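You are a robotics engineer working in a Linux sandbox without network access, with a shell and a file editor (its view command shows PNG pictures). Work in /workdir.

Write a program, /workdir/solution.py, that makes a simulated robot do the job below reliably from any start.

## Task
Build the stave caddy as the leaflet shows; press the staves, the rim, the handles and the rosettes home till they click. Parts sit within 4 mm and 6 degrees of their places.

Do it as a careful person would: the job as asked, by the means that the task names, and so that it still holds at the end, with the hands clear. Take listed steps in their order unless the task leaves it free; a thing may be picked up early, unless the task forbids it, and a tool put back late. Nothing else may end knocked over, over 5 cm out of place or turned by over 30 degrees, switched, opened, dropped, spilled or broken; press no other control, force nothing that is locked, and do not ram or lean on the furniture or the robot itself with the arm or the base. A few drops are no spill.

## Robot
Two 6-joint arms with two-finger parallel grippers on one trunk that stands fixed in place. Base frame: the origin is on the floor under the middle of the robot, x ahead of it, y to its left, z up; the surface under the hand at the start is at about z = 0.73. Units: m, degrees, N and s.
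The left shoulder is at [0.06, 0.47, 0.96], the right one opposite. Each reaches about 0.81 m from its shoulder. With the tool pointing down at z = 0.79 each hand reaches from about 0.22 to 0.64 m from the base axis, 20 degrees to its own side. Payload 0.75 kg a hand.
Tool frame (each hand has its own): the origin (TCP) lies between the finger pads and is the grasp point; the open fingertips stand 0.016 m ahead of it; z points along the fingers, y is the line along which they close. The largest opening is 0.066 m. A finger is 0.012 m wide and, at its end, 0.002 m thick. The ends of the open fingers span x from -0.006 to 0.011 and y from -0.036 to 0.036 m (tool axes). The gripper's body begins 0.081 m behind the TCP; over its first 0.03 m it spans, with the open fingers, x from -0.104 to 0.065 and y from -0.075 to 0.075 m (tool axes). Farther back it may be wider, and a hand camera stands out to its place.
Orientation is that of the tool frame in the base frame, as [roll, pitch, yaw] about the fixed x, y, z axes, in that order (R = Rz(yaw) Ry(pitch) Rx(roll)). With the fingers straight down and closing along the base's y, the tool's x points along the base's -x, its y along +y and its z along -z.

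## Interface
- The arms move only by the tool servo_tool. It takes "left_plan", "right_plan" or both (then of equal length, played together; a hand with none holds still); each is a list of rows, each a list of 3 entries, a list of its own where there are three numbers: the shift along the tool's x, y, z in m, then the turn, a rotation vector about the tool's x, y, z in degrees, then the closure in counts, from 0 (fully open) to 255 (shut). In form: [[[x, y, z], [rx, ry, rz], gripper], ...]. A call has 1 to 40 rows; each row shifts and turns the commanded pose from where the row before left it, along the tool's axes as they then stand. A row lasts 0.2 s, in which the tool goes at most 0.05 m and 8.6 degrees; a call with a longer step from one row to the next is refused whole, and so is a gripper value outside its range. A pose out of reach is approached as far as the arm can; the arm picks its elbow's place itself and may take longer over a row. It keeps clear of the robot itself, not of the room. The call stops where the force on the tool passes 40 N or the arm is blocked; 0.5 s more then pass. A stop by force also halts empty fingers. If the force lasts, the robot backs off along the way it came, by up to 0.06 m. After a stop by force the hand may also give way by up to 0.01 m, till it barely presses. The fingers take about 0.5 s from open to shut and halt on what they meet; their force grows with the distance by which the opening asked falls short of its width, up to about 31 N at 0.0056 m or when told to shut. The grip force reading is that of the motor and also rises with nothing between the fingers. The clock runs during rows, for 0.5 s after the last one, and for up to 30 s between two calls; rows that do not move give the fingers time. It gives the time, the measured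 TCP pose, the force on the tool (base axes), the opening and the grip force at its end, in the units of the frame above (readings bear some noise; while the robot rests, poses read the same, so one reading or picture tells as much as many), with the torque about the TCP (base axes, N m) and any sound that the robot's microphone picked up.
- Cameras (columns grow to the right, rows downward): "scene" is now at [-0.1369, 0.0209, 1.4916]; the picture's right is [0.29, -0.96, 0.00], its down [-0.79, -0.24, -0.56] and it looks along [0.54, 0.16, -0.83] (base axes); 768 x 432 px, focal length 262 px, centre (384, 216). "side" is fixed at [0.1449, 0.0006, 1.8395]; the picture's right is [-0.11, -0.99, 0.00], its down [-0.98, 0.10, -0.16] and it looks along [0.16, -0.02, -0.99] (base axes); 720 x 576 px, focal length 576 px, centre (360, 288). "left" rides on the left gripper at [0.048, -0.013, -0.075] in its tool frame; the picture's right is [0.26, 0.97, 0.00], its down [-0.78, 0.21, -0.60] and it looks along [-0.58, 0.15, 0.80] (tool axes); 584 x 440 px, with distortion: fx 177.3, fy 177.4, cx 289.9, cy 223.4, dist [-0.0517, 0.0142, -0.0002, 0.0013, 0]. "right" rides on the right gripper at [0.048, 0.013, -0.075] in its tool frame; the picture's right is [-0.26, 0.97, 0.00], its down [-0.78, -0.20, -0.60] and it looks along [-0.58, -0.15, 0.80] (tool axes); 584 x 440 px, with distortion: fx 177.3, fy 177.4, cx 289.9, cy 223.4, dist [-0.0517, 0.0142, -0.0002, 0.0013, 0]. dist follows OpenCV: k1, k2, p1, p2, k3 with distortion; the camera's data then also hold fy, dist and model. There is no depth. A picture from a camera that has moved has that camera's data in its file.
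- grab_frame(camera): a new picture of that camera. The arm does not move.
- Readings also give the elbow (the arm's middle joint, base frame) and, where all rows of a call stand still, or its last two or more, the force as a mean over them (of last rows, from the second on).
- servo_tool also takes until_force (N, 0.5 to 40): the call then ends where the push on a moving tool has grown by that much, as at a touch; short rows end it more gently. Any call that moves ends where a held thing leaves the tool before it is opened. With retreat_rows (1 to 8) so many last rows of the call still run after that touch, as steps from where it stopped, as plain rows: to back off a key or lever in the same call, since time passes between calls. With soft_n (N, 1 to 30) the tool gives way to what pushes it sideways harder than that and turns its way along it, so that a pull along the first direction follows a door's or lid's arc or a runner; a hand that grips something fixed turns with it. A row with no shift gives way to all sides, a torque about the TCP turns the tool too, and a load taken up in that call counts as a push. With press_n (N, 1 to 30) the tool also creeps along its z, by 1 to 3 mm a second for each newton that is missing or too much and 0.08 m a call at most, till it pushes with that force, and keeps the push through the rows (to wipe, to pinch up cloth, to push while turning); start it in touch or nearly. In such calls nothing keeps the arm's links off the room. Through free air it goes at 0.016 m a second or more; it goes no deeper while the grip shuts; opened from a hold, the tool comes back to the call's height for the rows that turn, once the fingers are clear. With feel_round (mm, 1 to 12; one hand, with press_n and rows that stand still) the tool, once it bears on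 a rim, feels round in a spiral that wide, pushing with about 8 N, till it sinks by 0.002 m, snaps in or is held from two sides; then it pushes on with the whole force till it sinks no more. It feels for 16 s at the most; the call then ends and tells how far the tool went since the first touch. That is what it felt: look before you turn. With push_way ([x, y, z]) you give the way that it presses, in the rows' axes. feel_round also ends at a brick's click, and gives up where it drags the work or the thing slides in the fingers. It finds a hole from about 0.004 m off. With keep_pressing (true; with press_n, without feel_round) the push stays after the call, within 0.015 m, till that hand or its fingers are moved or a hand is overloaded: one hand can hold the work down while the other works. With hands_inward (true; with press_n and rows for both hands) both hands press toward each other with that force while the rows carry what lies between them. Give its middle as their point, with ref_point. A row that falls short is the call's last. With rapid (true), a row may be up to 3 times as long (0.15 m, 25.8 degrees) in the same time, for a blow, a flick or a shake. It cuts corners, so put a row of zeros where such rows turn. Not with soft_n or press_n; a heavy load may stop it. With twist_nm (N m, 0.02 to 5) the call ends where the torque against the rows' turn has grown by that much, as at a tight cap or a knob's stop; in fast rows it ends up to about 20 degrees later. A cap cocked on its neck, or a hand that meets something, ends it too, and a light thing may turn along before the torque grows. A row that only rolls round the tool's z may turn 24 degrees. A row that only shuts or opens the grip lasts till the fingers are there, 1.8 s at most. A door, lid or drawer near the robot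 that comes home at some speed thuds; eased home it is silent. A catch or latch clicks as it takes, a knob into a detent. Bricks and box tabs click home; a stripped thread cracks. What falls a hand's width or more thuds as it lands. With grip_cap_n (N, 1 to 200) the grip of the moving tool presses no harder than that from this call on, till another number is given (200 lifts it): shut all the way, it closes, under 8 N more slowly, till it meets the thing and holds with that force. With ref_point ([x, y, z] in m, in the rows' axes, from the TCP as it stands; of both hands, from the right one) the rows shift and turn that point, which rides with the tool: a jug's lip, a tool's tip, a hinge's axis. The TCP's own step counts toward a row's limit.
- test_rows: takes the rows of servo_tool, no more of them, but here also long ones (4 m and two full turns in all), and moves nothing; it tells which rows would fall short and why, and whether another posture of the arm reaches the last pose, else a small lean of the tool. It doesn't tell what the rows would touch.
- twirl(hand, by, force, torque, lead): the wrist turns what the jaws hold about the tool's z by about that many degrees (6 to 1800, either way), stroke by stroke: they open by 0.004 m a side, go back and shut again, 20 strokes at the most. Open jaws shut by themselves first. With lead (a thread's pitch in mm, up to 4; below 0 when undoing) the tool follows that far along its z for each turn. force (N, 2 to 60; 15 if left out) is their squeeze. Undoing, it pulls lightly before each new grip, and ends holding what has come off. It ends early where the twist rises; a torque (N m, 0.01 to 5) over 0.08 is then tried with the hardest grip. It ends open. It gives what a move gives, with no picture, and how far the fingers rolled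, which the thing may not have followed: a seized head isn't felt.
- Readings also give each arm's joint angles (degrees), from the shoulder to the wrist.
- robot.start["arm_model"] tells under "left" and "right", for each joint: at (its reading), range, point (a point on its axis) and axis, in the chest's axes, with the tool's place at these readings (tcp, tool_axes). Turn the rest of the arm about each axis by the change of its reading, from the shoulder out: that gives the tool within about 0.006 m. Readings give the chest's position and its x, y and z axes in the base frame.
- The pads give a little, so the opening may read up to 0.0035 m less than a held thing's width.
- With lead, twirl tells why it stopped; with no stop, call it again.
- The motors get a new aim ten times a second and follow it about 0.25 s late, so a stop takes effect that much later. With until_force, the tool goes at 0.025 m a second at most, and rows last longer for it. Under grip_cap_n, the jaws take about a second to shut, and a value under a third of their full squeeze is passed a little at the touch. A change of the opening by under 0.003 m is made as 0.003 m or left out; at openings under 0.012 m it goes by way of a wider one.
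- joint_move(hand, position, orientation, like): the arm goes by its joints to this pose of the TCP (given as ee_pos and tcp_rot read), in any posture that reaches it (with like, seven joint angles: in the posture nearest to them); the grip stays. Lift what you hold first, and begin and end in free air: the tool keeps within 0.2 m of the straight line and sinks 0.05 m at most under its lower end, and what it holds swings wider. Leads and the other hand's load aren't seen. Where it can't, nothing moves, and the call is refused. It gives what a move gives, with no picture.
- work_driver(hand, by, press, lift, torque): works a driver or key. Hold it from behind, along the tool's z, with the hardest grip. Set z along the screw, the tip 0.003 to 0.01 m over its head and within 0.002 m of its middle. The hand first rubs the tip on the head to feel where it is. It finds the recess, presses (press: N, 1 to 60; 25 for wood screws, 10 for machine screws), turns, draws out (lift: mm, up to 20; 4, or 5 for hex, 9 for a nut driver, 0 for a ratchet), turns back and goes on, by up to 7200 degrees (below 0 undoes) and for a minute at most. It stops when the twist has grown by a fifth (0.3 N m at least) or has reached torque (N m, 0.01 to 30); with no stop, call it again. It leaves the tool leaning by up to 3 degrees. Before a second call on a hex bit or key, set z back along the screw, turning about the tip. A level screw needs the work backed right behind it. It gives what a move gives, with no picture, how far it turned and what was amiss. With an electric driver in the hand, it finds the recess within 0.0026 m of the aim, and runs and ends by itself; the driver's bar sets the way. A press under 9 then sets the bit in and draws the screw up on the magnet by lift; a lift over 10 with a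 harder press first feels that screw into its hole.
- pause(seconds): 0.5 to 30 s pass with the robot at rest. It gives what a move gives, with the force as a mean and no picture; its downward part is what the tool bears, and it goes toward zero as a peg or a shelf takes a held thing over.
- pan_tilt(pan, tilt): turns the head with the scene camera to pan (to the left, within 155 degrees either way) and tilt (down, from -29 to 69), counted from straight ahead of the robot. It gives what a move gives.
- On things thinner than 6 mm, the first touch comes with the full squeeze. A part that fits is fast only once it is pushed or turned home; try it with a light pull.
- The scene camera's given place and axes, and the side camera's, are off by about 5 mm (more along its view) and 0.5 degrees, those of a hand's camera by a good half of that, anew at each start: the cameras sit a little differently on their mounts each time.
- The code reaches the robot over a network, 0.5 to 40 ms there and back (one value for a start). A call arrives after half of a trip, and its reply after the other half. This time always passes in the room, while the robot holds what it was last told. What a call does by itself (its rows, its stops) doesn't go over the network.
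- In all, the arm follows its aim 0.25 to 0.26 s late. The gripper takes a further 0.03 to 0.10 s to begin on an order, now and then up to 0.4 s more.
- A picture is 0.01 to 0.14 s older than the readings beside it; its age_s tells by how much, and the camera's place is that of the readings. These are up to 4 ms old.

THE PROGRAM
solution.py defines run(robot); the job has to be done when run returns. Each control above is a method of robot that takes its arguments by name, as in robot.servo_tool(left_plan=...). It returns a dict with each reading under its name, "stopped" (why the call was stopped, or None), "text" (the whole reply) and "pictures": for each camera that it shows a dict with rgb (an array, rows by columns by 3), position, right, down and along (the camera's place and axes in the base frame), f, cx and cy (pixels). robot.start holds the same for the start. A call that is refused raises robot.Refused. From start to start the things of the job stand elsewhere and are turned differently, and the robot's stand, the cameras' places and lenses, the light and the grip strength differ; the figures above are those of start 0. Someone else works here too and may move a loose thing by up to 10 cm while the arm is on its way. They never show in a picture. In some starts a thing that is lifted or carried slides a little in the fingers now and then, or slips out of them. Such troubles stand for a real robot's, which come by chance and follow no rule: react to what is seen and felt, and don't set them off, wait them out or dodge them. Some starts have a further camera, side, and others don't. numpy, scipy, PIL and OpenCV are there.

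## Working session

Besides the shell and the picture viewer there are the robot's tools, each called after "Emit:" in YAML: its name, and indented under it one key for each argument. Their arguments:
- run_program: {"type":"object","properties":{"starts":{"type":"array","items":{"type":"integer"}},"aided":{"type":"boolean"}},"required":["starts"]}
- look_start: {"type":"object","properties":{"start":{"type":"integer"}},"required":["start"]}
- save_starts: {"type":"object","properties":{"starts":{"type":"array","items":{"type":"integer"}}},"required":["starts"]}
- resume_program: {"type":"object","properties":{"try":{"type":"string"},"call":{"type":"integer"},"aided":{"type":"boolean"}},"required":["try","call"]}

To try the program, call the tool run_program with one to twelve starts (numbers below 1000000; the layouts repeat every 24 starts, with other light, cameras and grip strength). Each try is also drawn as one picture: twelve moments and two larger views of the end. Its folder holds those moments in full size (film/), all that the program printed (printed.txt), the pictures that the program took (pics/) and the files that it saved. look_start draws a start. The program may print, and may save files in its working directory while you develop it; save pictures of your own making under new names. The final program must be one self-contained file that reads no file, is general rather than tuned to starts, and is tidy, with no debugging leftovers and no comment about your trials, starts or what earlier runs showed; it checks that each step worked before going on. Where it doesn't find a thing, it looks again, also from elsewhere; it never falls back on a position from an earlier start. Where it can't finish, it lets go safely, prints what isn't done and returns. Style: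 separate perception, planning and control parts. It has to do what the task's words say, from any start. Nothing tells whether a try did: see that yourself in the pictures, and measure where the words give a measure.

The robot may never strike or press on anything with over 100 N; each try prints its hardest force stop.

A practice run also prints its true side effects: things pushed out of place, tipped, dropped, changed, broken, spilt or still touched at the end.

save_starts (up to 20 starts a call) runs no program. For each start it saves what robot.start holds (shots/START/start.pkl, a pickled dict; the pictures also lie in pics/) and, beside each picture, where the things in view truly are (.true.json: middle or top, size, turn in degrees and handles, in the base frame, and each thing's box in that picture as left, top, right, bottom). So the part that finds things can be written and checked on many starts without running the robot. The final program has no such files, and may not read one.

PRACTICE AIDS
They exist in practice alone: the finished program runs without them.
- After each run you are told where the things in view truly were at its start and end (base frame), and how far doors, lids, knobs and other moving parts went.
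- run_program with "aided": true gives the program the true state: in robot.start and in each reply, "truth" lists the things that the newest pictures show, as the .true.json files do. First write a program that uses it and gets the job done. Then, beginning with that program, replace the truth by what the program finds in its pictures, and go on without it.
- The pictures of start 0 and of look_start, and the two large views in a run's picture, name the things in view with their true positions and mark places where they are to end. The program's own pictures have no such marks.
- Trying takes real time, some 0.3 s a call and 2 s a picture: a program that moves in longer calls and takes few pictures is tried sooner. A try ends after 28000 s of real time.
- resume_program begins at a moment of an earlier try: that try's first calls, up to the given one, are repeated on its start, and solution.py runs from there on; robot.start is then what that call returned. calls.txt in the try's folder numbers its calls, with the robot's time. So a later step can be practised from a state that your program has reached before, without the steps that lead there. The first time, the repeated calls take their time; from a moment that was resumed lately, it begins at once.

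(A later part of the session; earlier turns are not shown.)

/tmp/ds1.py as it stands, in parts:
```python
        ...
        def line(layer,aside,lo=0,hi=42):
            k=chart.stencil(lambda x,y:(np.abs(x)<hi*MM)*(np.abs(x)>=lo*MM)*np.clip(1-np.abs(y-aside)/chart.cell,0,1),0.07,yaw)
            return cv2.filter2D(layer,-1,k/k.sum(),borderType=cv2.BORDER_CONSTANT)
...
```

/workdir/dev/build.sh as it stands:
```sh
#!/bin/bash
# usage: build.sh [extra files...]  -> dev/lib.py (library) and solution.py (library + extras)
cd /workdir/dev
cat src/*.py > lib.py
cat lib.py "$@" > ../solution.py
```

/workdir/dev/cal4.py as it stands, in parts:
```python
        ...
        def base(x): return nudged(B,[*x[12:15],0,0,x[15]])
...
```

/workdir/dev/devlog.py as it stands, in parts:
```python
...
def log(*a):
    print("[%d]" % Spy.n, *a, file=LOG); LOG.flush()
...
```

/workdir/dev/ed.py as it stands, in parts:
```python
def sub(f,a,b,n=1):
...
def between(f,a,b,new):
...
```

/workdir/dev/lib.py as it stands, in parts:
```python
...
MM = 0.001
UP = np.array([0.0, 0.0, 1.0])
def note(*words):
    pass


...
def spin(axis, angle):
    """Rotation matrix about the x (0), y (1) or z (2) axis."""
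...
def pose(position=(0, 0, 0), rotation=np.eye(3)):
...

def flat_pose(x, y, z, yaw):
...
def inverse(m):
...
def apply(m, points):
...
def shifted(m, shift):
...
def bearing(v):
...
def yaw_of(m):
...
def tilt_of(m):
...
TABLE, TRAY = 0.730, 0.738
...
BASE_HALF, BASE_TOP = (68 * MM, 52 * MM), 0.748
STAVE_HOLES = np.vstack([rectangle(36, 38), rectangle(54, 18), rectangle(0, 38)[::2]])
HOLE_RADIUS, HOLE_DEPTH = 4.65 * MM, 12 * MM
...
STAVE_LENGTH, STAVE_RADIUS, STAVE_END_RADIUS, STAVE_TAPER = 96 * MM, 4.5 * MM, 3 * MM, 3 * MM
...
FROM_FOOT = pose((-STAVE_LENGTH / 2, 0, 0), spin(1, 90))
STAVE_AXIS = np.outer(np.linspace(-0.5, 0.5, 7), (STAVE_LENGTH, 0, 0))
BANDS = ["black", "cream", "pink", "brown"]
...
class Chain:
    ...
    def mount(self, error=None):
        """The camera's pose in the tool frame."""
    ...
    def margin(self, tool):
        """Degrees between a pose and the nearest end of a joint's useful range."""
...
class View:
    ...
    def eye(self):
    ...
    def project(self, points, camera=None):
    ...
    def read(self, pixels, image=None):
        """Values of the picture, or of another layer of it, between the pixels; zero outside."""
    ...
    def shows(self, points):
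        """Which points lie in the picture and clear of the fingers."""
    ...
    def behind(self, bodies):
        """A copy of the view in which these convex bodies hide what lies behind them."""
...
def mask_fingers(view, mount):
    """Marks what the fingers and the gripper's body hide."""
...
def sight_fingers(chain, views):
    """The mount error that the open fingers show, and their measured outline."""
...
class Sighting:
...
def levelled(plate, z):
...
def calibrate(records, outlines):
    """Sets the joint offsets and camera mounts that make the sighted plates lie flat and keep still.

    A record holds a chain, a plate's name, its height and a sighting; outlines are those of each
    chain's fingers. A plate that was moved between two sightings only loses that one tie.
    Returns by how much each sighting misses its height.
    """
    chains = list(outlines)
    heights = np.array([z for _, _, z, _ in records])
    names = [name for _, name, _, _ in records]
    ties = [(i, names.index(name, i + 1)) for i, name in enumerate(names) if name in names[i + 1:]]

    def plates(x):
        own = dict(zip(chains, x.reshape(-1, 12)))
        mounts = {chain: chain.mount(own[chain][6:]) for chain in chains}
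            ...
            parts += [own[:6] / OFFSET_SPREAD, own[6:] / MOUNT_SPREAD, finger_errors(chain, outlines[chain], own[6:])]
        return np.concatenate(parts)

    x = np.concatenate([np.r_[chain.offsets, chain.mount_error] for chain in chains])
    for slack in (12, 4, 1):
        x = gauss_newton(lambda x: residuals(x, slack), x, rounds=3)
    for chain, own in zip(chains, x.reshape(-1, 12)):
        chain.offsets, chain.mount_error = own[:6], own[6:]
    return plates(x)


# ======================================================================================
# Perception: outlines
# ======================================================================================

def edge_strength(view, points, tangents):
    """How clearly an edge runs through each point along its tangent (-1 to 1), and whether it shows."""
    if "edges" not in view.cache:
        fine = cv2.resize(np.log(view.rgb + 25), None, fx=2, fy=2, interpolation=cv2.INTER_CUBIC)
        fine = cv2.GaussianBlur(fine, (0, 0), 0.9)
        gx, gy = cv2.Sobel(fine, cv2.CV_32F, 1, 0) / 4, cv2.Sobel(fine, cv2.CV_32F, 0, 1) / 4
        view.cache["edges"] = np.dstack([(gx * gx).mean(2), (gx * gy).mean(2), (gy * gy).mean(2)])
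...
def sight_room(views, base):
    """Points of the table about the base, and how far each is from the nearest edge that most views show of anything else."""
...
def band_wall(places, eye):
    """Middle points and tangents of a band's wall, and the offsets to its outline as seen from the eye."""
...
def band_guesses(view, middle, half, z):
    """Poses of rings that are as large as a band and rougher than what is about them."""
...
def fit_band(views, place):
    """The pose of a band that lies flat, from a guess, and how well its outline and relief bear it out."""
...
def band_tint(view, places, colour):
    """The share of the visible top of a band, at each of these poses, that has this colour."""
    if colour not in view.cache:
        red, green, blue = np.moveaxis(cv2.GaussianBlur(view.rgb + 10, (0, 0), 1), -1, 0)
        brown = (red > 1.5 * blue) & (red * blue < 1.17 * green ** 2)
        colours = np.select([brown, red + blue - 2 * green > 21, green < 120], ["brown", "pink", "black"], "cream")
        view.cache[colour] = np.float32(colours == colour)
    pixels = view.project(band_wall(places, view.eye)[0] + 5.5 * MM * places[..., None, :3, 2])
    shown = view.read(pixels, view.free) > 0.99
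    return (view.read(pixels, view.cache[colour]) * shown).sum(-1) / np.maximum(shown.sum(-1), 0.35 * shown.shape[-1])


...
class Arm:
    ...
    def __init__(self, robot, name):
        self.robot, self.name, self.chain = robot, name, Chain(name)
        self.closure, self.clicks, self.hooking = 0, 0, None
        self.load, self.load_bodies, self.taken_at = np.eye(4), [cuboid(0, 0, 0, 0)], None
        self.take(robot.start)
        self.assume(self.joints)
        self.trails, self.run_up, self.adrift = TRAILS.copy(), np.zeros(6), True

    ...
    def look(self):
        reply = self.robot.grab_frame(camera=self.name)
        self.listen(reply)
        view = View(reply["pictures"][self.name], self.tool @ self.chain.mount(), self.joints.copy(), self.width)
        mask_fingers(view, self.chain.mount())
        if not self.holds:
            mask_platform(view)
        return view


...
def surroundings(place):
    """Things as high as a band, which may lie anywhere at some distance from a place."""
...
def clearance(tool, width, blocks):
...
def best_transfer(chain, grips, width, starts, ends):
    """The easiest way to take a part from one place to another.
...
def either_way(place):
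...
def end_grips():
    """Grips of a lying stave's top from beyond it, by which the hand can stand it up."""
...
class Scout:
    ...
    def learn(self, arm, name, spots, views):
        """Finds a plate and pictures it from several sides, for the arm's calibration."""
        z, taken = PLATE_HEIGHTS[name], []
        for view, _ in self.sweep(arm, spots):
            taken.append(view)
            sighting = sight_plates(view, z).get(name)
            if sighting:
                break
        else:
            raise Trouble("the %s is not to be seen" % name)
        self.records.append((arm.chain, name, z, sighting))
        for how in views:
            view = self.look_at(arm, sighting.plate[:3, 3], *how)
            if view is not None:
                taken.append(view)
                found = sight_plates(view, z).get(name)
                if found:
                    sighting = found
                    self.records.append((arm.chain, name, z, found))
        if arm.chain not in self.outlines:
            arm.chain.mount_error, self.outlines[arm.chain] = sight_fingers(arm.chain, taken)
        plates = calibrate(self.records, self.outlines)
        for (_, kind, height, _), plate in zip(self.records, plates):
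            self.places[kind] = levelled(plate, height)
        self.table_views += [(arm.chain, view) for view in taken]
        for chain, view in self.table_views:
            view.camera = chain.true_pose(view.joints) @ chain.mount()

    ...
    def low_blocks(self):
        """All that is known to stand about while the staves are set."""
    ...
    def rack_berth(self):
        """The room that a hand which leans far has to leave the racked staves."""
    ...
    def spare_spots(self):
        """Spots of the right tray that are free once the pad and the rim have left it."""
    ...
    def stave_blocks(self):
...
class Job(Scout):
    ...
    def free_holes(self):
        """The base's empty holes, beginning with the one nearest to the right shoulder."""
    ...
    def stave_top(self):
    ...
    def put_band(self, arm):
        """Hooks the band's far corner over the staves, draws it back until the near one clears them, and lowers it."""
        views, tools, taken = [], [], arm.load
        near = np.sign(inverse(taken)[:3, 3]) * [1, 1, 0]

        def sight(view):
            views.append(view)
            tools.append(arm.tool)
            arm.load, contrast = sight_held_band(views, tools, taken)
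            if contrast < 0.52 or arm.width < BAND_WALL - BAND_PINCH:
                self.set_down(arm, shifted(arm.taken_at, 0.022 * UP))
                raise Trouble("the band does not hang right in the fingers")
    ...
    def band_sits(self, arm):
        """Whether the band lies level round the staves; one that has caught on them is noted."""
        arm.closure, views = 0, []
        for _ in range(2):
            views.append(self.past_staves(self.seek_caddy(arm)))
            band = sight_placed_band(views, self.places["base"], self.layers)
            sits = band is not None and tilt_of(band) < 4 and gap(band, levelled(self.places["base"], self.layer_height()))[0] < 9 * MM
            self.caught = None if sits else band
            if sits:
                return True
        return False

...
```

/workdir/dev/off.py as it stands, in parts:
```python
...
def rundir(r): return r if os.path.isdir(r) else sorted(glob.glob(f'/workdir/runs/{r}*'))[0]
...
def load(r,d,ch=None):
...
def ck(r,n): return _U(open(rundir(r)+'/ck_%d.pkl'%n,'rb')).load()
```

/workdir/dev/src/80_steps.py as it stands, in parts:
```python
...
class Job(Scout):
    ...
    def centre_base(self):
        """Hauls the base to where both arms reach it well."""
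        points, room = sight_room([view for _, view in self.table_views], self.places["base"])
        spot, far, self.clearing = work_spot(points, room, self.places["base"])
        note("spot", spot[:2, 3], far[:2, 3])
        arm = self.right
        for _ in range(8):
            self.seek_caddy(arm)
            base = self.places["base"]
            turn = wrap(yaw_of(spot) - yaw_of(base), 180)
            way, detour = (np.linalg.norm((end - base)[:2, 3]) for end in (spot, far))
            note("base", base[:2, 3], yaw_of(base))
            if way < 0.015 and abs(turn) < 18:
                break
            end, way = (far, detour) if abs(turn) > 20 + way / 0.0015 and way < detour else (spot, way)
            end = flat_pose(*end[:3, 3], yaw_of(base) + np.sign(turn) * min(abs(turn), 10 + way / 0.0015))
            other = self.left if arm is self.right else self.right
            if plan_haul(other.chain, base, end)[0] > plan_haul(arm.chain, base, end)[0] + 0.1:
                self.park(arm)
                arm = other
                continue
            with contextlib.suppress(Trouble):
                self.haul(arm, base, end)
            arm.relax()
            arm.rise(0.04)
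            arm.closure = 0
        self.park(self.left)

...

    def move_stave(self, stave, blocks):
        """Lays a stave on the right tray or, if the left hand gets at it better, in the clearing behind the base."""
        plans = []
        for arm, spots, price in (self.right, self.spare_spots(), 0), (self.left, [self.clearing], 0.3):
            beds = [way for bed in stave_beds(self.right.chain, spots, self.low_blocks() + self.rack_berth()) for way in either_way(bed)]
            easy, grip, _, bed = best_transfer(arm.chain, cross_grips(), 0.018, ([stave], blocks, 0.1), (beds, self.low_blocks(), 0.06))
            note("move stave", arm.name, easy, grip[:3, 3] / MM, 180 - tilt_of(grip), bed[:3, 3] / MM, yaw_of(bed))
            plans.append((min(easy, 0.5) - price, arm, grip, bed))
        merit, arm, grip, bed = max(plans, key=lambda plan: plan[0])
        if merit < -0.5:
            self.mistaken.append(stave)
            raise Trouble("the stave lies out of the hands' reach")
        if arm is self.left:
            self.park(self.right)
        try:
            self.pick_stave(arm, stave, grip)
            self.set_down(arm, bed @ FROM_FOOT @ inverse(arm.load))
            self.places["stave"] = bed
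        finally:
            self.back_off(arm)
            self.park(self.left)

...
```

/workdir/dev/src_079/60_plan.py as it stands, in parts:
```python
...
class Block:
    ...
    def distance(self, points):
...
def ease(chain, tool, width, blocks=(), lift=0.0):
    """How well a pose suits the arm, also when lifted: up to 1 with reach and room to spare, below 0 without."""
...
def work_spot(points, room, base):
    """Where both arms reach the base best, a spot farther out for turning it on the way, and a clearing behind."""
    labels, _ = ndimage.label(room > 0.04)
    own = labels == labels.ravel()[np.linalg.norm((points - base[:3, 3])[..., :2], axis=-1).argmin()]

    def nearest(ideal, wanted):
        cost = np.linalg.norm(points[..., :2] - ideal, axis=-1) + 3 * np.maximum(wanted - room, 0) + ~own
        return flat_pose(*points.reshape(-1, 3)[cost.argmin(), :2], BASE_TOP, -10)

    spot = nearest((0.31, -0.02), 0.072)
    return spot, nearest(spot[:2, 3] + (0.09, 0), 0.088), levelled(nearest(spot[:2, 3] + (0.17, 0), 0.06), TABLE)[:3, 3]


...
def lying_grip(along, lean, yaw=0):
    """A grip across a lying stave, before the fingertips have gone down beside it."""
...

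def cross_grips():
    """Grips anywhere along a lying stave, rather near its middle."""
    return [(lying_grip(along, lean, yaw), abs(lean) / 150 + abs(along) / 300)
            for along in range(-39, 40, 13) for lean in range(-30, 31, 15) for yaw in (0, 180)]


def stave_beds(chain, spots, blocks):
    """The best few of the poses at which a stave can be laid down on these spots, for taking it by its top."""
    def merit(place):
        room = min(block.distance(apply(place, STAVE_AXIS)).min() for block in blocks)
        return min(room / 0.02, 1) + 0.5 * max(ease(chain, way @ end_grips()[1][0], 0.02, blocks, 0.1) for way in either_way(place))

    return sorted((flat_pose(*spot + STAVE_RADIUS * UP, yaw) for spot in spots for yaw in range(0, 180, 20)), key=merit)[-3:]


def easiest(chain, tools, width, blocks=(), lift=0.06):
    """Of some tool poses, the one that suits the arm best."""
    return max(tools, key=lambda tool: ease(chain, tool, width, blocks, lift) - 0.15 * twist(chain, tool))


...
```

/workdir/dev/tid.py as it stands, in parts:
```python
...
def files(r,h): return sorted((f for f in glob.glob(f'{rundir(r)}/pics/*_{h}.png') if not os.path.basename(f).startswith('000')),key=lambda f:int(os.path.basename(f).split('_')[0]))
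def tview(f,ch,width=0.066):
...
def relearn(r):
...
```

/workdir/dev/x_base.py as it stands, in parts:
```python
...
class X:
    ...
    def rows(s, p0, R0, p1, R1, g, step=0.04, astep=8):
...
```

```bash
cd /workdir/dev; cat > c2.py <<'EOF'
from tid import *
import sys
G=np.array([(x,y,0) for x in range(-40,41,4) for y in range(-26,27,4)])*MM
out={}
for r in sorted(glob.glob('/workdir/runs/079*')+glob.glob('/workdir/runs/080*'))[int(sys.argv[1])::2]:
    chains,used=relearn(r); px=[]
    for f,name,p in used['left']:
        v=tview(f,chains['left']); P=apply(p,G); px.append(v.read(v.project(P))[v.shows(P)])
    px=np.vstack(px); rows=[]
    fs=files(r,'left')[8:]
    for f in fs[:70]:
        v=tview(f,chains['left'])
        if v.eye[2]<0.93 or v.eye[1]<0.12: continue
        for g in band_guesses(v,(0.43,0.28),0.28,TRAY):
            place,backing=fit_band([v],g)
            if backing>0.4 and place[1,3]>0.07:
                pixels=v.project(band_wall(place,v.eye)[0]+5.5*MM*UP); shown=v.read(pixels,v.free)>0.99
                rows.append((v.n,place,backing,v.read(pixels,cv2.GaussianBlur(v.rgb,(0,0),1))[shown],len(shown)))
    out[os.path.basename(r)]=(px,rows)
pickle.dump(out,open('c2_%s.pkl'%sys.argv[1],'wb'))
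EOF
time (./py c2.py 0 & ./py c2.py 1; wait)
```

```text
real	1m21.721s
user	2m31.964s
sys	0m4.299s
```

```bash
cd /workdir/dev; cat > c3.py <<'EOF'
from off import *
D={**pickle.load(open('c2_0.pkl','rb')),**pickle.load(open('c2_1.pkl','rb'))}
def cls(p):
    red,green,blue=(p+10).T
    brown=(red>1.5*blue)&(red*blue<1.17*green**2)
    return np.select([brown,red+blue-2*green>21,green<120],[3,2,0],1)
im=np.full((900,1800,3),255,np.uint8)
for r in sorted(D):
    px,rows=D[r]; px=px[px.max(1)<248]; rg,bg=np.median(px[:,0]/px[:,1]),np.median(px[:,2]/px[:,1]); gain=np.array([1.15/rg,1,0.77/bg])
    s='%s gain %s n%4d'%(r[-3:],gain[::2],len(px))
    best={}
    for n,place,b,p,N in rows:
        if b<0.5 or len(p)<0.5*N: continue
        q=np.clip(p*gain,0,255); c=np.bincount(cls(q),minlength=4)/len(q); k=c.argmax(); c0=np.bincount(cls(p),minlength=4)/len(q)
        best.setdefault(k,[]).append((c0[k],c[k],*np.median(q,0)))
        for j,m in enumerate((np.median(p,0),np.median(q,0))):
            R,Gr,B=m+10; cv2.circle(im,(int(j*600+100+500*np.log(R/B)),int(600-1200*np.log(R*B/Gr**2))),3,tuple(int(x*0.8) for x in m[::-1]),-1)
        cv2.circle(im,(int(1200+100+500*np.log(R/B)),int(850-3*Gr)),3,tuple(int(x*0.8) for x in m[::-1]),-1)
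    for k in sorted(best):
        a=np.array(best[k]); s+=' | %s %2d %.2f>%.2f g%3d..%3d'%(BANDS[k][:2],len(a),a[:,0].min(),a[:,1].min(),a[:,3].min(),a[:,3].max())
    print(s)
for j in (0,1):
    x=int(j*600+100+500*np.log(1.5)); y=int(600-1200*np.log(1.17)); cv2.line(im,(x,y),(x,900),(0,0,0)); cv2.line(im,(x,y),(x+280,y),(0,0,0))
cv2.line(im,(1200,850-360),(1800,850-360),(0,0,0))
cv2.imwrite('/workdir/v/a.png',cv2.resize(im,None,fx=0.75,fy=0.75,interpolation=cv2.INTER_AREA))
EOF
./py c3.py
```

```text
120 gain [1.01 1.02] n2020 | bl  7 0.53>0.53 g 55..105 | cr  4 1.00>1.00 g229..246 | pi  9 1.00>1.00 g108..154 | br  5 1.00>1.00 g102..130
121 gain [1.01 1.01] n 759 | bl  5 1.00>1.00 g 35.. 59 | cr  2 1.00>1.00 g206..220 | pi  7 1.00>1.00 g130..161 | br  5 1.00>1.00 g117..128
122 gain [1.01 0.98] n2058 | bl  2 1.00>1.00 g 45.. 51 | cr  2 1.00>1.00 g194..200 | pi 11 1.00>1.00 g 77..138 | br  8 0.51>0.57 g 22..100
123 gain [0.99 1.  ] n1344 | bl  5 1.00>1.00 g 31.. 58 | cr  4 0.29>0.29 g 88..217 | pi 15 1.00>1.00 g 97..144 | br  3 0.88>0.77 g 47.. 92
124 gain [0.91 1.12] n 371 | bl  2 1.00>1.00 g 48.. 68 | cr  2 1.00>1.00 g213..246 | pi  7 0.45>0.45 g123..173 | br  6 1.00>1.00 g126..144
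125 gain [0.96 1.07] n1545 | bl  2 1.00>1.00 g 65.. 65 | cr  3 1.00>1.00 g251..252 | pi  5 1.00>1.00 g155..175 | br  3 1.00>1.00 g152..155
126 gain [1.03 0.97] n2184 | bl  2 1.00>1.00 g 55.. 61 | cr  8 1.00>1.00 g242..252 | pi  8 1.00>1.00 g118..177 | br  8 1.00>1.00 g 66..140
127 gain [1.03 0.96] n1925 | bl  4 1.00>1.00 g 62.. 67 | cr  5 1.00>1.00 g225..250 | pi  7 1.00>1.00 g 95..170 | br 10 0.72>0.90 g 55..127
128 gain [0.95 1.06] n2080 | bl  2 1.00>1.00 g 52.. 57 | cr  3 1.00>1.00 g216..228 | pi  5 1.00>1.00 g 81..150 | br  3 1.00>1.00 g 89..110
129 gain [0.94 1.04] n 583 | bl  4 1.00>1.00 g 59.. 64 | cr  4 0.49>0.50 g135..251 | pi 11 1.00>0.99 g123..189 | br  5 1.00>1.00 g124..150
130 gain [1.04 0.97] n2272 | bl  4 1.00>1.00 g 63.. 65 | cr  1 1.00>1.00 g236..236 | pi  8 1.00>1.00 g129..162 | br  5 0.47>0.91 g114..125
131 gain [0.95 1.03] n 502 | bl  7 0.49>0.51 g 67.. 83 | cr  6 1.00>1.00 g243..247 | pi 12 1.00>1.00 g133..177 | br  8 1.00>0.98 g106..140
132 gain [0.97 1.03] n2352 | bl  4 1.00>1.00 g 48.. 50 | cr  9 0.76>0.76 g155..208 | pi 12 1.00>1.00 g 90..132 | br 11 1.00>1.00 g 46..102
133 gain [0.99 1.  ] n1957 | bl  8 0.69>0.71 g 54.. 62 | cr  4 0.55>0.55 g186..240 | pi 10 0.55>0.55 g 99..160 | br  6 0.58>0.50 g 65..116
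134 gain [1.04 0.98] n1640
135 gain [0.98 1.03] n2346 | bl  2 1.00>1.00 g 50.. 58 | cr  6 1.00>1.00 g223..242 | pi 10 0.88>0.89 g 92..157 | br  6 1.00>0.91 g111..128
136 gain [1.05 0.93] n2339 | bl  3 0.88>0.52 g 56.. 65 | cr  3 1.00>1.00 g219..229 | pi  6 0.31>0.31 g 66..137 | br 22 0.07>0.51 g 38..107
137 gain [0.98 1.03] n2352 | bl  2 1.00>1.00 g 53.. 56 | cr  4 1.00>1.00 g189..219 | pi 16 0.61>0.61 g 77..156 | br  5 1.00>1.00 g 50..102
138 gain [1.03 1.  ] n 930 | bl  2 1.00>1.00 g 55.. 63 | cr  3 1.00>1.00 g224..248 | pi  5 0.91>0.91 g 80..188 | br  5 0.95>0.99 g 69..138
139 gain [0.95 1.05] n1010 | bl  4 1.00>1.00 g 60.. 64 | cr  5 1.00>1.00 g194..245 | pi  8 0.98>0.97 g 71..165 | br  3 0.93>0.70 g 58.. 88
140 gain [1.04 1.02] n2199 | bl  2 1.00>1.00 g 53.. 59 | cr  8 1.00>1.00 g189..213 | pi  9 1.00>1.00 g 87..129 | br  6 1.00>1.00 g 89.. 99
141 gain [0.96 1.06] n2067 | bl  2 1.00>1.00 g 57.. 59 | cr  3 1.00>1.00 g220..244 | pi  5 1.00>1.00 g110..158 | br  4 1.00>1.00 g116..129
142 gain [0.97 0.98] n 603 | bl  2 1.00>1.00 g 72.. 78 | cr  3 0.57>0.57 g226..254 | pi  5 1.00>1.00 g151..189 | br  6 1.00>0.99 g119..151
143 gain [1.01 1.01] n2058 | bl  6 1.00>1.00 g 56.. 61 | cr  8 0.64>0.64 g134..248 | pi 12 1.00>1.00 g117..162 | br  6 0.75>0.75 g 74..122
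```

View /workdir/v/a.png

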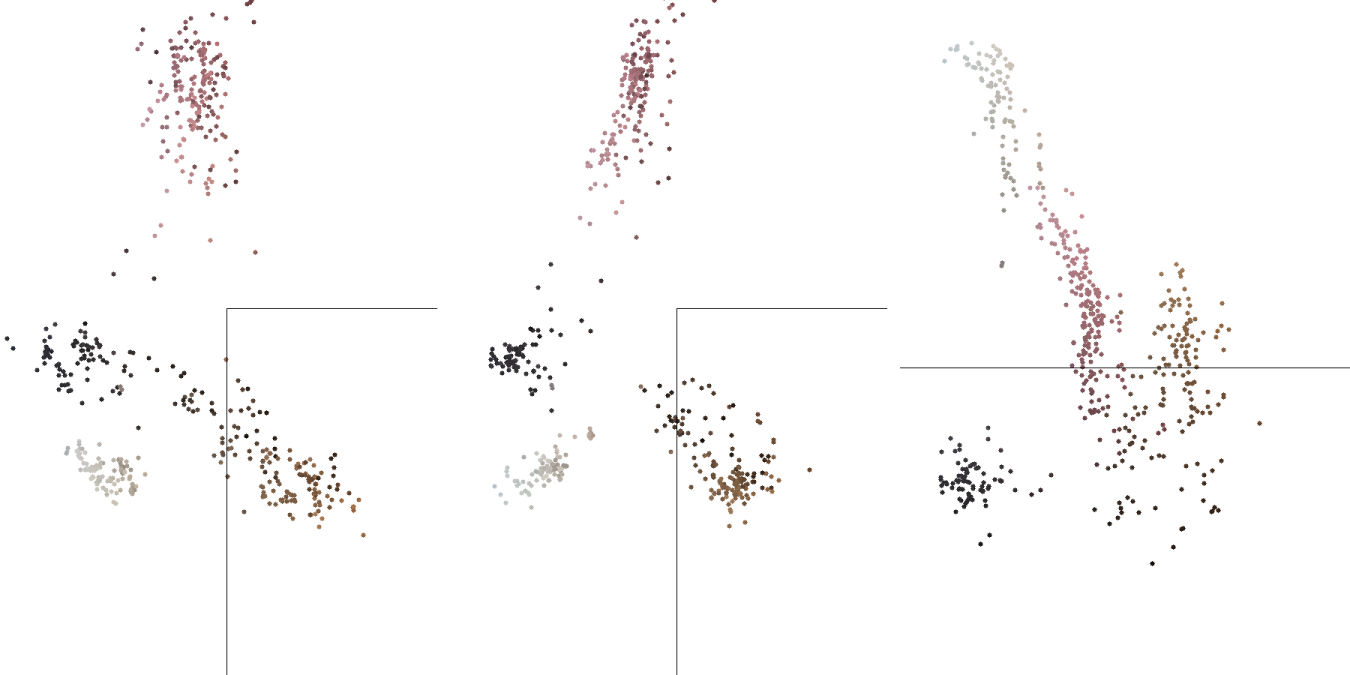

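```bash
cd /workdir/dev; cat > /tmp/e.py <<'EOF'
from ed import *
sub("05_kit.py", '''STAVE_HOLES = np.vstack''', '''BASE_COLOUR = np.array([1.15, 1, 0.77])
STAVE_HOLES = np.vstack''')
sub("35_calib.py", '''    Returns by how much each sighting misses its height.
''', '''    Returns the plate's pose for each sighting.
''')
sub("35_calib.py", '''    return plates(x)
''', '''    return plates(x)


def colour_gains(sightings):
    """The gains that take the cast of camera and light out of the bare base's wood, where that is not overexposed."""
    face = np.array(list(itertools.product(range(-40, 41, 4), range(-26, 27, 4), [0]))) * MM
    tints = [BASE_COLOUR] * 50
    for sighting in sightings:
        view, points = sighting.view, apply(sighting.plate, face)
        colours = view.read(view.project(points))
        tints += list((colours / np.maximum(colours[:, 1:2], 1))[view.shows(points) & (colours.max(1) < 248)])
    return np.float32(np.clip(BASE_COLOUR / np.median(tints, 0), 0.88, 1.12))
''')
sub("50_control.py", '''        self.closure, self.clicks, self.hooking = 0, 0, None
''', '''        self.closure, self.clicks, self.hooking, self.gains = 0, 0, None, 1
''')
sub("50_control.py", '''        mask_fingers(view, self.chain.mount())
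''', '''        view.rgb = np.minimum(view.rgb * self.gains, 255)
        mask_fingers(view, self.chain.mount())
''')
sub("70_job.py", '''            arm.chain.mount_error, self.outlines[arm.chain] = sight_fingers(arm.chain, taken)
''', '''            arm.gains = colour_gains([sighting for chain, _, _, sighting in self.records if chain is arm.chain])
            note("gains", arm.gains)
            arm.chain.mount_error, self.outlines[arm.chain] = sight_fingers(arm.chain, taken)
''')
sub("44_bands.py", "(red > 1.5 * blue)", "(red > 1.3 * blue)")
sub("80_steps.py", '''        views, tools, taken = [], [], arm.load
''', '''        views, tools, taken, self.offered = [], [], arm.load, True
''')
sub("80_steps.py", '''        arm.closure, views = 0, []
        for _ in range(2):
            views.append(''', '''        arm.closure, views = 0, []
        while self.offered and len(views) < 2:
            views.append(''')
EOF
./py /tmp/e.py; ./build.sh devlog.py e30.py; cat > c4.py <<'EOF'
from tid import *
import lib
lib.note=lambda *a: print('   ',*a)
r='080_start134'; chains,used=relearn(r)
job=ck('079_start120',sorted(int(f.split('_')[-1][:-4]) for f in glob.glob(rundir('079_start120')+'/ck_*'))[3])
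job.left.chain,job.right.chain=chains['left'],chains['right']
job.places.update(base=flat_pose(.308,-.026,BASE_TOP,-13),rack=flat_pose(.5015,-.317,TRAY,1),rim=levelled(used['right'][-1][2],0.75)); print(job.places['rim'][:3,3],yaw_of(job.places['rim']))
job.rosettes=[]; job.racked[:]=False; job.racked[7:]=True
H=apply(job.places['base'],STAVE_HOLES)
job.standing[:]=[min(np.hypot(*(h[:2]-p)) for p in [(.351,.003),(.316,.011),(.364,-.02),(.281,.019),(.259,.004),(.356,-.055)])<0.004 for h in H]
job.clearing=np.array([.478,-.028,TABLE]); print(job.standing)
arm=job.right; self=job
for hole in job.free_holes():
  self.hole=hole; print('hole',H[hole])
  for yaw in range(0,180,20):
    stave=flat_pose(.479,-.029,TABLE+STAVE_RADIUS,yaw)
    foot, blocks = self.stave_top() - STAVE_LENGTH * UP, self.low_blocks() + [surroundings(stave)]
    ends = [flat_pose(*foot, bearing(foot - arm.chain.shoulder) + turn) @ inverse(FROM_FOOT) for turn in range(-60, 61, 10)]
    easy, grip, st, en = best_transfer(arm.chain, end_grips(), 0.02, (either_way(stave), blocks + self.rack_berth(), 0.1),(ends, self.stave_blocks(), 0.11))
    print(yaw,round(easy,2),'start',round(arm.chain.margin(st@grip),1),round(arm.chain.margin(shifted(st@grip,0.1*UP)),1),round(clearance(st@grip,0.02,blocks+self.rack_berth())/MM,1),'end',round(arm.chain.margin(en@grip),1),round(arm.chain.margin(shifted(en@grip,0.11*UP)),1),round(clearance(en@grip,0.02,self.stave_blocks())/MM,1))
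EOF
./py c4.py; python mont.py /workdir/runs/080_start134/pics/{329,342,344}_right.png /workdir/runs/080_start134/pics/349_left.png /workdir/runs/080_start134/pics/{381,383}_right.png -s 0.8
```

```text
[ 0.29 -0.25  0.75] 91.33199744688397
[ True  True False False  True  True False  True  True False]
hole [ 0.26 -0.05  0.75]
0 -0.39 start 14.8 25.7 -3.3 end 8.7 16.7 34.4
20 -0.32 start 18.8 27.7 -2.6 end 8.7 16.7 34.4
40 -0.23 start 4.1 7.8 -0.8 end 8.2 16.3 32.2
60 -0.31 start 13.3 17.8 -1.2 end 4.8 12.2 32.0
80 -0.38 start 18.7 29.8 -2.5 end 5.2 12.5 33.3
100 0.42 start 11.8 22.3 2.7 end 8.7 16.7 34.4
120 -0.06 start -0.4 8.5 12.2 end 5.2 12.5 33.3
140 -0.77 start -9.4 -7.0 12.2 end 5.2 12.5 33.3
160 -0.42 start 4.9 14.3 -2.6 end 5.2 12.5 33.3
hole [ 0.3  -0.06  0.75]
0 -0.39 start 14.8 25.7 -3.3 end 9.0 16.9 23.5
20 -0.31 start 18.8 27.7 -2.6 end 9.0 16.9 23.5
40 -0.23 start 4.1 7.8 -0.8 end 8.6 16.5 22.0
60 -0.31 start 13.3 17.8 -1.2 end 5.1 12.3 21.9
80 -0.38 start 18.7 29.8 -2.5 end 5.5 12.6 23.5
100 0.42 start 11.8 22.3 2.7 end 9.0 16.9 23.5
120 -0.05 start -0.4 8.5 12.2 end 5.5 12.6 23.5
140 -0.77 start -9.4 -7.0 12.2 end 5.5 12.6 23.5
160 -0.42 start 4.9 14.3 -2.6 end 5.5 12.6 23.5
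hole [ 0.25 -0.03  0.75]
0 -0.39 start 14.8 25.7 -3.3 end 9.2 17.0 22.4
20 -0.31 start 18.8 27.7 -2.6 end 9.2 17.0 22.4
40 -0.23 start 4.1 7.8 -0.8 end 8.8 16.6 18.4
60 -0.31 start 13.3 17.8 -1.2 end 5.3 12.3 16.7
80 -0.38 start 18.7 29.8 -2.5 end 5.7 12.7 19.2
100 0.44 start 11.8 21.9 12.2 end 5.7 12.7 19.2
120 -0.05 start -0.4 8.5 12.2 end 5.7 12.7 19.2
140 -0.77 start -9.4 -7.0 12.2 end 5.7 12.7 19.2
160 -0.42 start 4.9 14.3 -2.6 end 5.7 12.7 19.2
hole [ 0.33 -0.07  0.75]
0 -0.38 start 14.8 25.7 -3.3 end 9.5 17.1 11.5
20 -0.31 start 18.8 27.7 -2.6 end 9.5 17.1 11.5
40 -0.22 start 4.1 7.8 -0.8 end 9.0 16.7 11.5
60 -0.31 start 13.3 17.8 -1.2 end 5.5 12.4 11.4
80 -0.37 start 18.7 29.8 -2.5 end 5.8 12.8 11.4
100 0.45 start 11.8 21.9 12.2 end 5.8 12.8 11.4
120 -0.05 start -0.4 8.5 12.2 end 5.8 12.8 11.4
140 -0.77 start -9.4 -7.0 12.2 end 5.8 12.8 11.4
160 -0.41 start 4.9 14.3 -2.6 end 5.8 12.8 11.4
```

View /workdir/v/a.png

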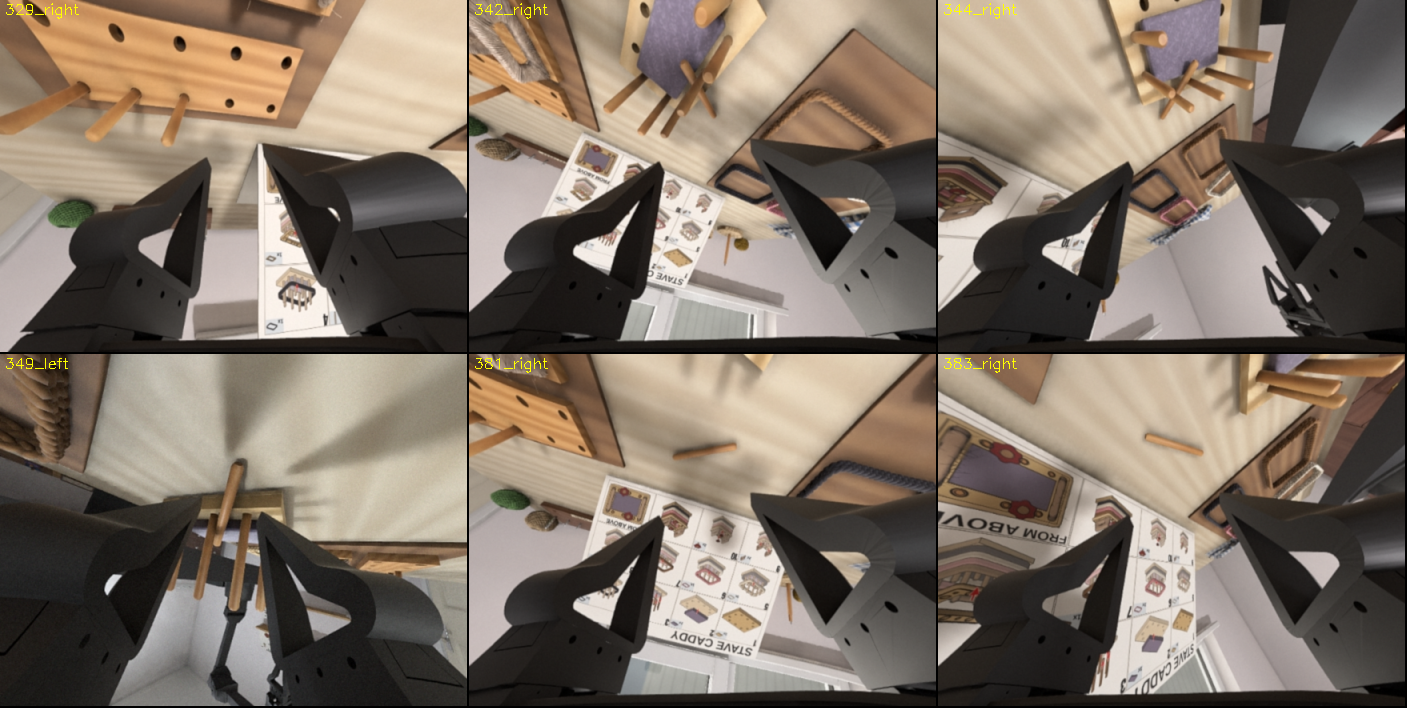

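```bash
cd /workdir/dev; cat > /tmp/e.py <<'EOF'
from ed import *
sub("60_plan.py", '''    """Where both arms reach the base best, a spot farther out for turning it on the way, and a clearing behind."""''',
'''    """Where both arms reach the base best, a spot farther out for turning it on the way, and some clearings behind."""''')
sub("60_plan.py", '''    return spot, nearest(spot[:2, 3] + (0.09, 0), 0.088), levelled(nearest(spot[:2, 3] + (0.17, 0), 0.06), TABLE)[:3, 3]
''', '''    clearings = [levelled(nearest(spot[:2, 3] + shift, 0.06), TABLE)[:3, 3] for shift in itertools.product((0.16, 0.2, 0.25), (-0.03, 0.03))]
    return spot, nearest(spot[:2, 3] + (0.09, 0), 0.088), clearings
''')
between("60_plan.py", "def stave_beds(", "def easiest(", '''def stave_beds(chain, spots, blocks):
    """The best few of the poses at which a stave can be laid down on these spots, and the ease of taking it there by its top."""
    def merit(place):
        room = min(block.distance(apply(place, STAVE_AXIS)).min() for block in blocks)
        return min(room / 0.02, max(min(ease(chain, way @ flat_pose(0, 0, 0, slip) @ end_grips()[1][0], 0.02, blocks, 0.1)
                                        for slip in (-7, 7)) for way in either_way(place)))

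    beds = np.array([flat_pose(*spot + STAVE_RADIUS * UP, yaw) for spot in spots for yaw in range(0, 180, 15)])
    merits = np.array([merit(bed) for bed in beds])
    return [beds[k] for k in merits.argsort()[-4:] if merits[k] > merits.max() - 0.15], merits.max()


''')
sub("80_steps.py", "spot, far, self.clearing =", "spot, far, self.clearings =")
between("80_steps.py", "    def move_stave(", "        merit, arm, grip, bed = max(plans", '''    def move_stave(self, stave, blocks):
        """Lays a stave on the right tray or in a clearing behind the base, with the hand that gets at it better."""
        plans = []
        for arm, spots, price in (self.right, [*self.clearings, *self.spare_spots()], 0), (self.left, self.clearings, 0.3):
            beds, handy = stave_beds(self.right.chain, spots, self.low_blocks() + self.rack_berth())
            ends = [way for bed in beds for way in either_way(bed)], self.low_blocks(), 0.06
            easy, grip, _, bed = best_transfer(arm.chain, cross_grips(), 0.018, ([stave], blocks, 0.1), ends)
            note("move stave", arm.name, easy, handy, grip[:3, 3] / MM, 180 - tilt_of(grip), bed[:3, 3] / MM, yaw_of(bed))
            plans.append((min(easy, 0.5) + min(handy - 0.2, 0) / 2 - price, arm, grip, bed))
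''')
EOF
./py /tmp/e.py; ./build.sh devlog.py e30.py; cat > c5.py <<'EOF'
from tid import *
import sys
for r in sorted(glob.glob('/workdir/runs/079*'))[int(sys.argv[1])::2]:
    chains,used=relearn(r)
    views=[tview(f,chains[h]) for h in used for f,_,_ in used[h]]
    base0=levelled([p for f,n,p in used['right'] if n=='base'][-1],BASE_TOP)
    points,room=sight_room(views,base0); spot,far,clearings=work_spot(points,room,base0)
    ns=[int(l.split(']')[0][1:]) for l in open(r+'/log.txt') if 'checkpoint stave' in l]
    s=r[-3:]+' '+str((np.array(clearings)[[0,3,4],:2]*100).round().astype(int).tolist())
    for k in (0,4,8):
        job=ck(r,ns[k]); job.clearings=clearings
        for arm,spots in (job.right,[*clearings,*job.spare_spots()]),(job.left,clearings):
            t=time.time(); beds,handy=stave_beds(job.right.chain,spots,job.low_blocks()+job.rack_berth()); t=time.time()-t
            e=max(ease(arm.chain,way@g,0.018,job.low_blocks(),0.06)-p for b in beds for way in either_way(b) for g,p in cross_grips()[30:40])
            job.hole=job.free_holes()[0]; foot=job.stave_top()-STAVE_LENGTH*UP; a=job.right
            ends=[flat_pose(*foot,bearing(foot-a.chain.shoulder)+turn)@inverse(FROM_FOOT) for turn in range(-60,61,10)]
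            g=min(best_transfer(a.chain,end_grips(),0.02,(either_way(b),job.low_blocks()+[surroundings(b)]+job.rack_berth(),0.1),(ends,job.stave_blocks(),0.11))[0] for b in beds)
            s+=' | %s %d h%.1f e%.1f g%.1f'%(arm.name[0],len(beds),handy,e,g)
    print(s,round(t,1))
EOF
(./py c5.py 0 & ./py c5.py 1; wait)
```

```text
121 [[47, 0], [50, 4], [49, 0]] | r 2 h1.0 e0.9 g0.6 | l 4 h-0.3 e-0.6 g-0.6 | r 4 h1.0 e0.9 g0.6 | l 4 h-0.3 e-0.6 g-0.6 | r 4 h1.0 e0.9 g0.1 | l 1 h1.0 e0.6 g-0.4 0.5
123 [[47, 0], [51, 5], [54, 0]] | r 4 h1.0 e1.0 g0.8 | l 1 h0.4 e-0.6 g0.4 | r 4 h1.0 e1.0 g0.8 | l 1 h0.4 e-0.6 g0.4 | r 4 h1.0 e1.0 g0.1 | l 1 h0.3 e-0.6 g-0.5 0.6
125 [[52, -5], [56, 1], [61, -5]] | r 4 h1.0 e1.0 g0.8 | l 1 h0.6 e-0.6 g0.5 | r 4 h1.0 e1.0 g0.8 | l 1 h0.2 e-0.6 g0.5 | r 4 h1.0 e1.0 g0.4 | l 1 h0.4 e-0.6 g0.2 0.4
127 [[47, -5], [51, 1], [56, -5]] | r 4 h1.0 e1.0 g0.7 | l 4 h1.0 e0.8 g0.4 | r 4 h1.0 e1.0 g0.7 | l 2 h1.0 e0.8 g0.4 | r 4 h1.0 e1.0 g0.2 | l 2 h1.0 e0.8 g-0.1 0.5
129 [[57, -5], [61, 1], [66, -5]] | r 4 h1.0 e1.0 g0.8 | l 1 h0.6 e-0.5 g0.5 | r 4 h1.0 e1.0 g0.8 | l 1 h-0.0 e-0.5 g0.2 | r 4 h1.0 e1.0 g0.6 | l 1 h-0.0 e-0.5 g0.2 0.4
131 [[47, -5], [49, 1], [49, -5]] | r 2 h1.0 e0.8 g0.7 | l 2 h0.3 e-0.6 g0.4 | r 4 h1.0 e0.9 g0.7 | l 2 h0.2 e-0.6 g0.4 | r 4 h1.0 e0.9 g0.1 | l 4 h1.0 e0.8 g-0.2 0.6
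120 [[47, -5], [51, 1], [52, -4]] | r 4 h1.0 e1.0 g0.8 | l 4 h-0.4 e-0.2 g-0.2 | r 4 h1.0 e1.0 g0.8 | l 4 h-0.4 e-0.2 g-0.4 | r 4 h1.0 e1.0 g0.3 | l 2 h0.9 e0.4 g0.1 0.4
122 [[47, -4], [51, 1], [52, -4]] | r 3 h1.0 e1.0 g0.8 | l 4 h-0.4 e-0.5 g-0.1 | r 4 h1.0 e1.0 g0.8 | l 4 h-0.4 e-0.5 g-0.4 | r 4 h1.0 e1.0 g0.3 | l 3 h0.9 e0.4 g-0.0 0.4
124 [[51, -2], [55, 2], [60, -2]] | r 4 h1.0 e1.0 g0.8 | l 1 h0.6 e-0.5 g0.5 | r 4 h1.0 e1.0 g0.8 | l 1 h0.1 e-0.5 g0.1 | r 4 h1.0 e1.0 g0.2 | l 1 h0.1 e-0.5 g-0.2 0.6
126 [[47, -5], [51, 1], [56, -5]] | r 4 h1.0 e1.0 g0.8 | l 2 h0.7 e-0.5 g0.5 | r 4 h1.0 e1.0 g0.8 | l 1 h0.7 e-0.5 g0.5 | r 4 h1.0 e1.0 g0.2 | l 2 h0.5 e-0.5 g-0.1 0.5
128 [[47, 1], [51, 5], [56, 1]] | r 3 h1.0 e1.0 g0.8 | l 1 h0.2 e-0.6 g0.4 | r 4 h1.0 e1.0 g0.8 | l 2 h-0.1 e-0.6 g-0.6 | r 4 h1.0 e1.0 g-0.0 | l 2 h0.3 e0.8 g-0.1 0.5
130 [[47, 0], [51, 4], [56, 1]] | r 2 h1.0 e1.0 g0.7 | l 1 h0.3 e-0.6 g0.4 | r 2 h1.0 e1.0 g0.7 | l 1 h-0.1 e-0.6 g0.4 | r 3 h1.0 e1.0 g0.2 | l 1 h-0.0 e-0.6 g-0.3 0.5
```

```bash
cd /workdir/dev; cp src_079/60_plan.py src/60_plan.py; cat > /tmp/e.py <<'EOF'
from ed import *
between("60_plan.py", "def cross_grips(", "def easiest(", '''def cross_grips(shifts=range(-39, 40, 13)):
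    """Grips anywhere along a lying stave, rather near its middle."""
    return [(lying_grip(along, lean, yaw), abs(lean) / 150 + abs(along) / 300)
            for along in shifts for lean in range(-30, 31, 15) for yaw in (0, 180)]


def stave_beds(chain, spots, grips, blocks):
    """The best few of the poses at which a stave can be laid down on these spots, for taking it by one of these grips."""
    def merit(place):
        room = min(block.distance(apply(place, STAVE_AXIS)).min() for block in blocks)
        return min(room / 0.02, max(min(ease(chain, way @ flat_pose(0, 0, 0, slip) @ grip, 0.02, blocks, 0.1) for slip in (-7, 7))
                                    for way in either_way(place) for grip, _ in grips))

    beds = [flat_pose(*spot + STAVE_RADIUS * UP, yaw) for spot in spots for yaw in range(0, 180, 15)]
    merits = np.array([merit(bed) for bed in beds])
    return [way for k in merits.argsort()[-6:] if merits[k] > merits.max() - 0.2 for way in either_way(beds[k])]


''')
sub("80_steps.py", "spot, far, self.clearings =", "spot, far, self.clearing =")
between("80_steps.py", "    def move_stave(", "        merit, arm, grip, bed = max(plans", '''    def move_stave(self, stave, blocks):
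        """Lays a stave on the right tray or, if the left hand gets at it better, in the clearing behind the base."""
        plans = []
        for arm, spots, next_grips, price in ((self.right, self.spare_spots(), end_grips()[1:2], 0),
                                              (self.left, [self.clearing], cross_grips([0]), 0.3)):
            beds = stave_beds(self.right.chain, spots, next_grips, self.low_blocks() + self.rack_berth())
            ends = [bed @ pose(abs(roll) / 12 * MM * UP, spin(0, roll)) for bed in beds for roll in (0, -24, 24)[:1 + 2 * (price > 0)]]
            easy, grip, _, bed = best_transfer(arm.chain, cross_grips(), 0.018, ([stave], blocks, 0.1), (ends, self.low_blocks(), 0.06))
            note("move stave", arm.name, easy, grip[:3, 3] / MM, 180 - tilt_of(grip), bed[:3, 3] / MM, yaw_of(bed), tilt_of(bed))
            plans.append((min(easy, 0.5) - price, arm, grip, bed))
''')
EOF
./py /tmp/e.py; ./build.sh devlog.py e30.py; cat > c5.py <<'EOF'
from tid import *
import sys
for r in sorted(glob.glob('/workdir/runs/079*'))[int(sys.argv[1])::2]:
    ns=[int(l.split(']')[0][1:]) for l in open(r+'/log.txt') if 'checkpoint stave' in l]
    s=r[-3:]
    for k in (4,):
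        job=ck(r,ns[k]); R,L=job.right.chain,job.left.chain; B=job.low_blocks(); s+=' %s'%job.clearing[:2]
        beds=stave_beds(R,[job.clearing],cross_grips([0]),B+job.rack_berth()); tray=stave_beds(R,job.spare_spots(),end_grips()[1:2],B+job.rack_berth())
        s+=' tray yaws %s\n'%[round(yaw_of(b)) for b in tray[::2]]
        for b in beds[::2]:
            e=[[max(ease(L,way@pose(abs(ro)/12*MM*UP,spin(0,ro))@lying_grip(0,lean),0.018,B,0.06) for way in either_way(b) for ro in rolls) for lean in (-30,-15,0,15,30)] for rolls in ((0,),(0,-24,24))]
            t=time.time(); g=best_transfer(R,cross_grips(),0.018,([b],B+[surroundings(b)],0.1),(tray,B,0.06))[0]
            s+='    yaw %3d left %s right %.1f  %.1fs\n'%(yaw_of(b),np.maximum(e,-1).round(1).tolist(),g,time.time()-t)
    print(s,end='')
EOF
(./py c5.py 0 & ./py c5.py 1; wait)
```

```text
121 [0.48 0.01] tray yaws [120, 135, 165, 150, 15, 0]
    yaw  75 left [[0.3, -0.3, -0.6, -0.3, 0.3], [1.0, 1.0, -0.1, 1.0, 1.0]] right 0.7  1.3s
    yaw  59 left [[-0.6, -0.6, -0.6, -0.6, -0.6], [1.0, 1.0, 1.0, 1.0, 1.0]] right 0.7  1.3s
123 [0.48 0.02] tray yaws [150, 165, 105, 90, 15, 0]
    yaw  59 left [[-0.3, -0.6, -0.6, -0.6, -0.3], [1.0, 1.0, 0.6, 1.0, 1.0]] right 0.7  1.7s
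125 [ 0.53 -0.02] tray yaws [150, 165, 105, 90, 15, 0]
    yaw  59 left [[-0.7, -0.6, -0.6, -0.6, -0.7], [0.0, 0.2, -0.3, 0.1, 0.0]] right 0.6  1.6s
    yaw  75 left [[-0.8, -0.6, -0.6, -0.6, -0.7], [0.5, -0.0, -0.6, -0.0, 0.5]] right 0.6  1.6s
127 [ 0.48 -0.02] tray yaws [0, 105, 90, 75, 120]
    yaw  90 left [[0.5, -0.6, -0.6, -0.6, 0.5], [1.0, -0.3, -0.2, -0.3, 1.0]] right 0.7  1.4s
    yaw  59 left [[-0.7, -0.6, -0.6, -0.6, -0.7], [0.9, 1.0, 0.7, 1.0, 0.9]] right 0.8  1.5s
    yaw  75 left [[-0.2, -0.6, -0.6, -0.6, -0.2], [1.0, 1.0, 0.3, 1.0, 1.0]] right 0.7  1.5s
129 [ 0.58 -0.02] tray yaws [165, 135, 105, 90, 120, 75]
    yaw  45 left [[-0.7, -0.5, -0.5, -0.5, -0.7], [-0.7, -0.5, -0.5, -0.5, -0.7]] right -0.0  1.2s
131 [ 0.48 -0.02] tray yaws [15, 120, 165, 150, 135, 0]
    yaw  59 left [[-0.7, -0.6, -0.6, -0.6, -0.7], [0.9, 1.0, 0.7, 1.0, 0.9]] right 0.8  1.2s
    yaw  75 left [[-0.2, -0.6, -0.6, -0.6, -0.2], [1.0, 1.0, 0.1, 1.0, 1.0]] right 0.7  1.0s
120 [ 0.48 -0.02] tray yaws [120, 135, 165, 150, 105, 90]
    yaw  59 left [[-0.7, -0.6, -0.6, -0.6, -0.7], [0.9, 1.0, 0.7, 1.0, 0.9]] right 0.8  1.5s
    yaw  75 left [[-0.3, -0.6, -0.6, -0.6, -0.3], [1.0, 0.9, 0.1, 0.9, 1.0]] right 0.7  1.2s
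122 [ 0.48 -0.02] tray yaws [150, 135, 165, 105, 15, 0]
    yaw  90 left [[0.4, -0.5, -0.5, -0.5, 0.4], [0.4, -0.3, -0.5, -0.3, 0.4]] right 0.7  1.7s
    yaw  75 left [[-0.3, -0.5, -0.5, -0.5, -0.3], [1.0, 0.1, 0.3, 0.1, 1.0]] right 0.7  1.2s
124 [ 0.52 -0.01] tray yaws [150, 165, 105, 90, 15, 0]
    yaw  45 left [[-0.7, -0.6, -0.5, -0.6, -0.7], [-0.5, 0.2, 0.3, 0.2, -0.5]] right 0.7  1.1s
    yaw  75 left [[-0.7, -0.5, -0.5, -0.5, -0.7], [0.8, 0.3, -0.4, 0.3, 0.8]] right 0.4  1.2s
    yaw  59 left [[-0.7, -0.5, -0.5, -0.5, -0.7], [0.4, 0.5, 0.2, 0.5, 0.4]] right 0.6  1.2s
126 [ 0.48 -0.02] tray yaws [150, 165, 105, 90, 15, 0]
    yaw  45 left [[-0.7, -0.5, -0.5, -0.5, -0.7], [0.4, 0.8, 0.9, 0.5, 0.4]] right 0.8  1.3s
    yaw  90 left [[0.5, -0.5, -0.5, -0.5, 0.5], [0.5, -0.3, -0.2, -0.3, 0.5]] right 0.7  1.2s
    yaw  59 left [[-0.7, -0.5, -0.5, -0.5, -0.7], [0.9, 1.0, 0.7, 1.0, 0.9]] right 0.8  1.1s
    yaw  75 left [[-0.3, -0.5, -0.5, -0.5, -0.3], [1.0, 0.7, 0.4, 0.7, 1.0]] right 0.8  1.2s
128 [0.49 0.02] tray yaws [105, 150, 120, 135]
    yaw  59 left [[-0.4, -0.6, -0.6, -0.6, -0.4], [1.0, 1.0, 0.7, 0.8, 1.0]] right 0.7  1.0s
    yaw  75 left [[0.4, -0.0, -0.6, -0.0, 0.4], [1.0, 0.1, -0.4, 0.1, 1.0]] right 0.6  0.9s
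130 [0.48 0.01] tray yaws [120, 105, 15]
    yaw  75 left [[0.3, -0.4, -0.6, -0.4, 0.3], [1.0, 1.0, 0.3, 1.0, 1.0]] right 0.7  0.6s
```

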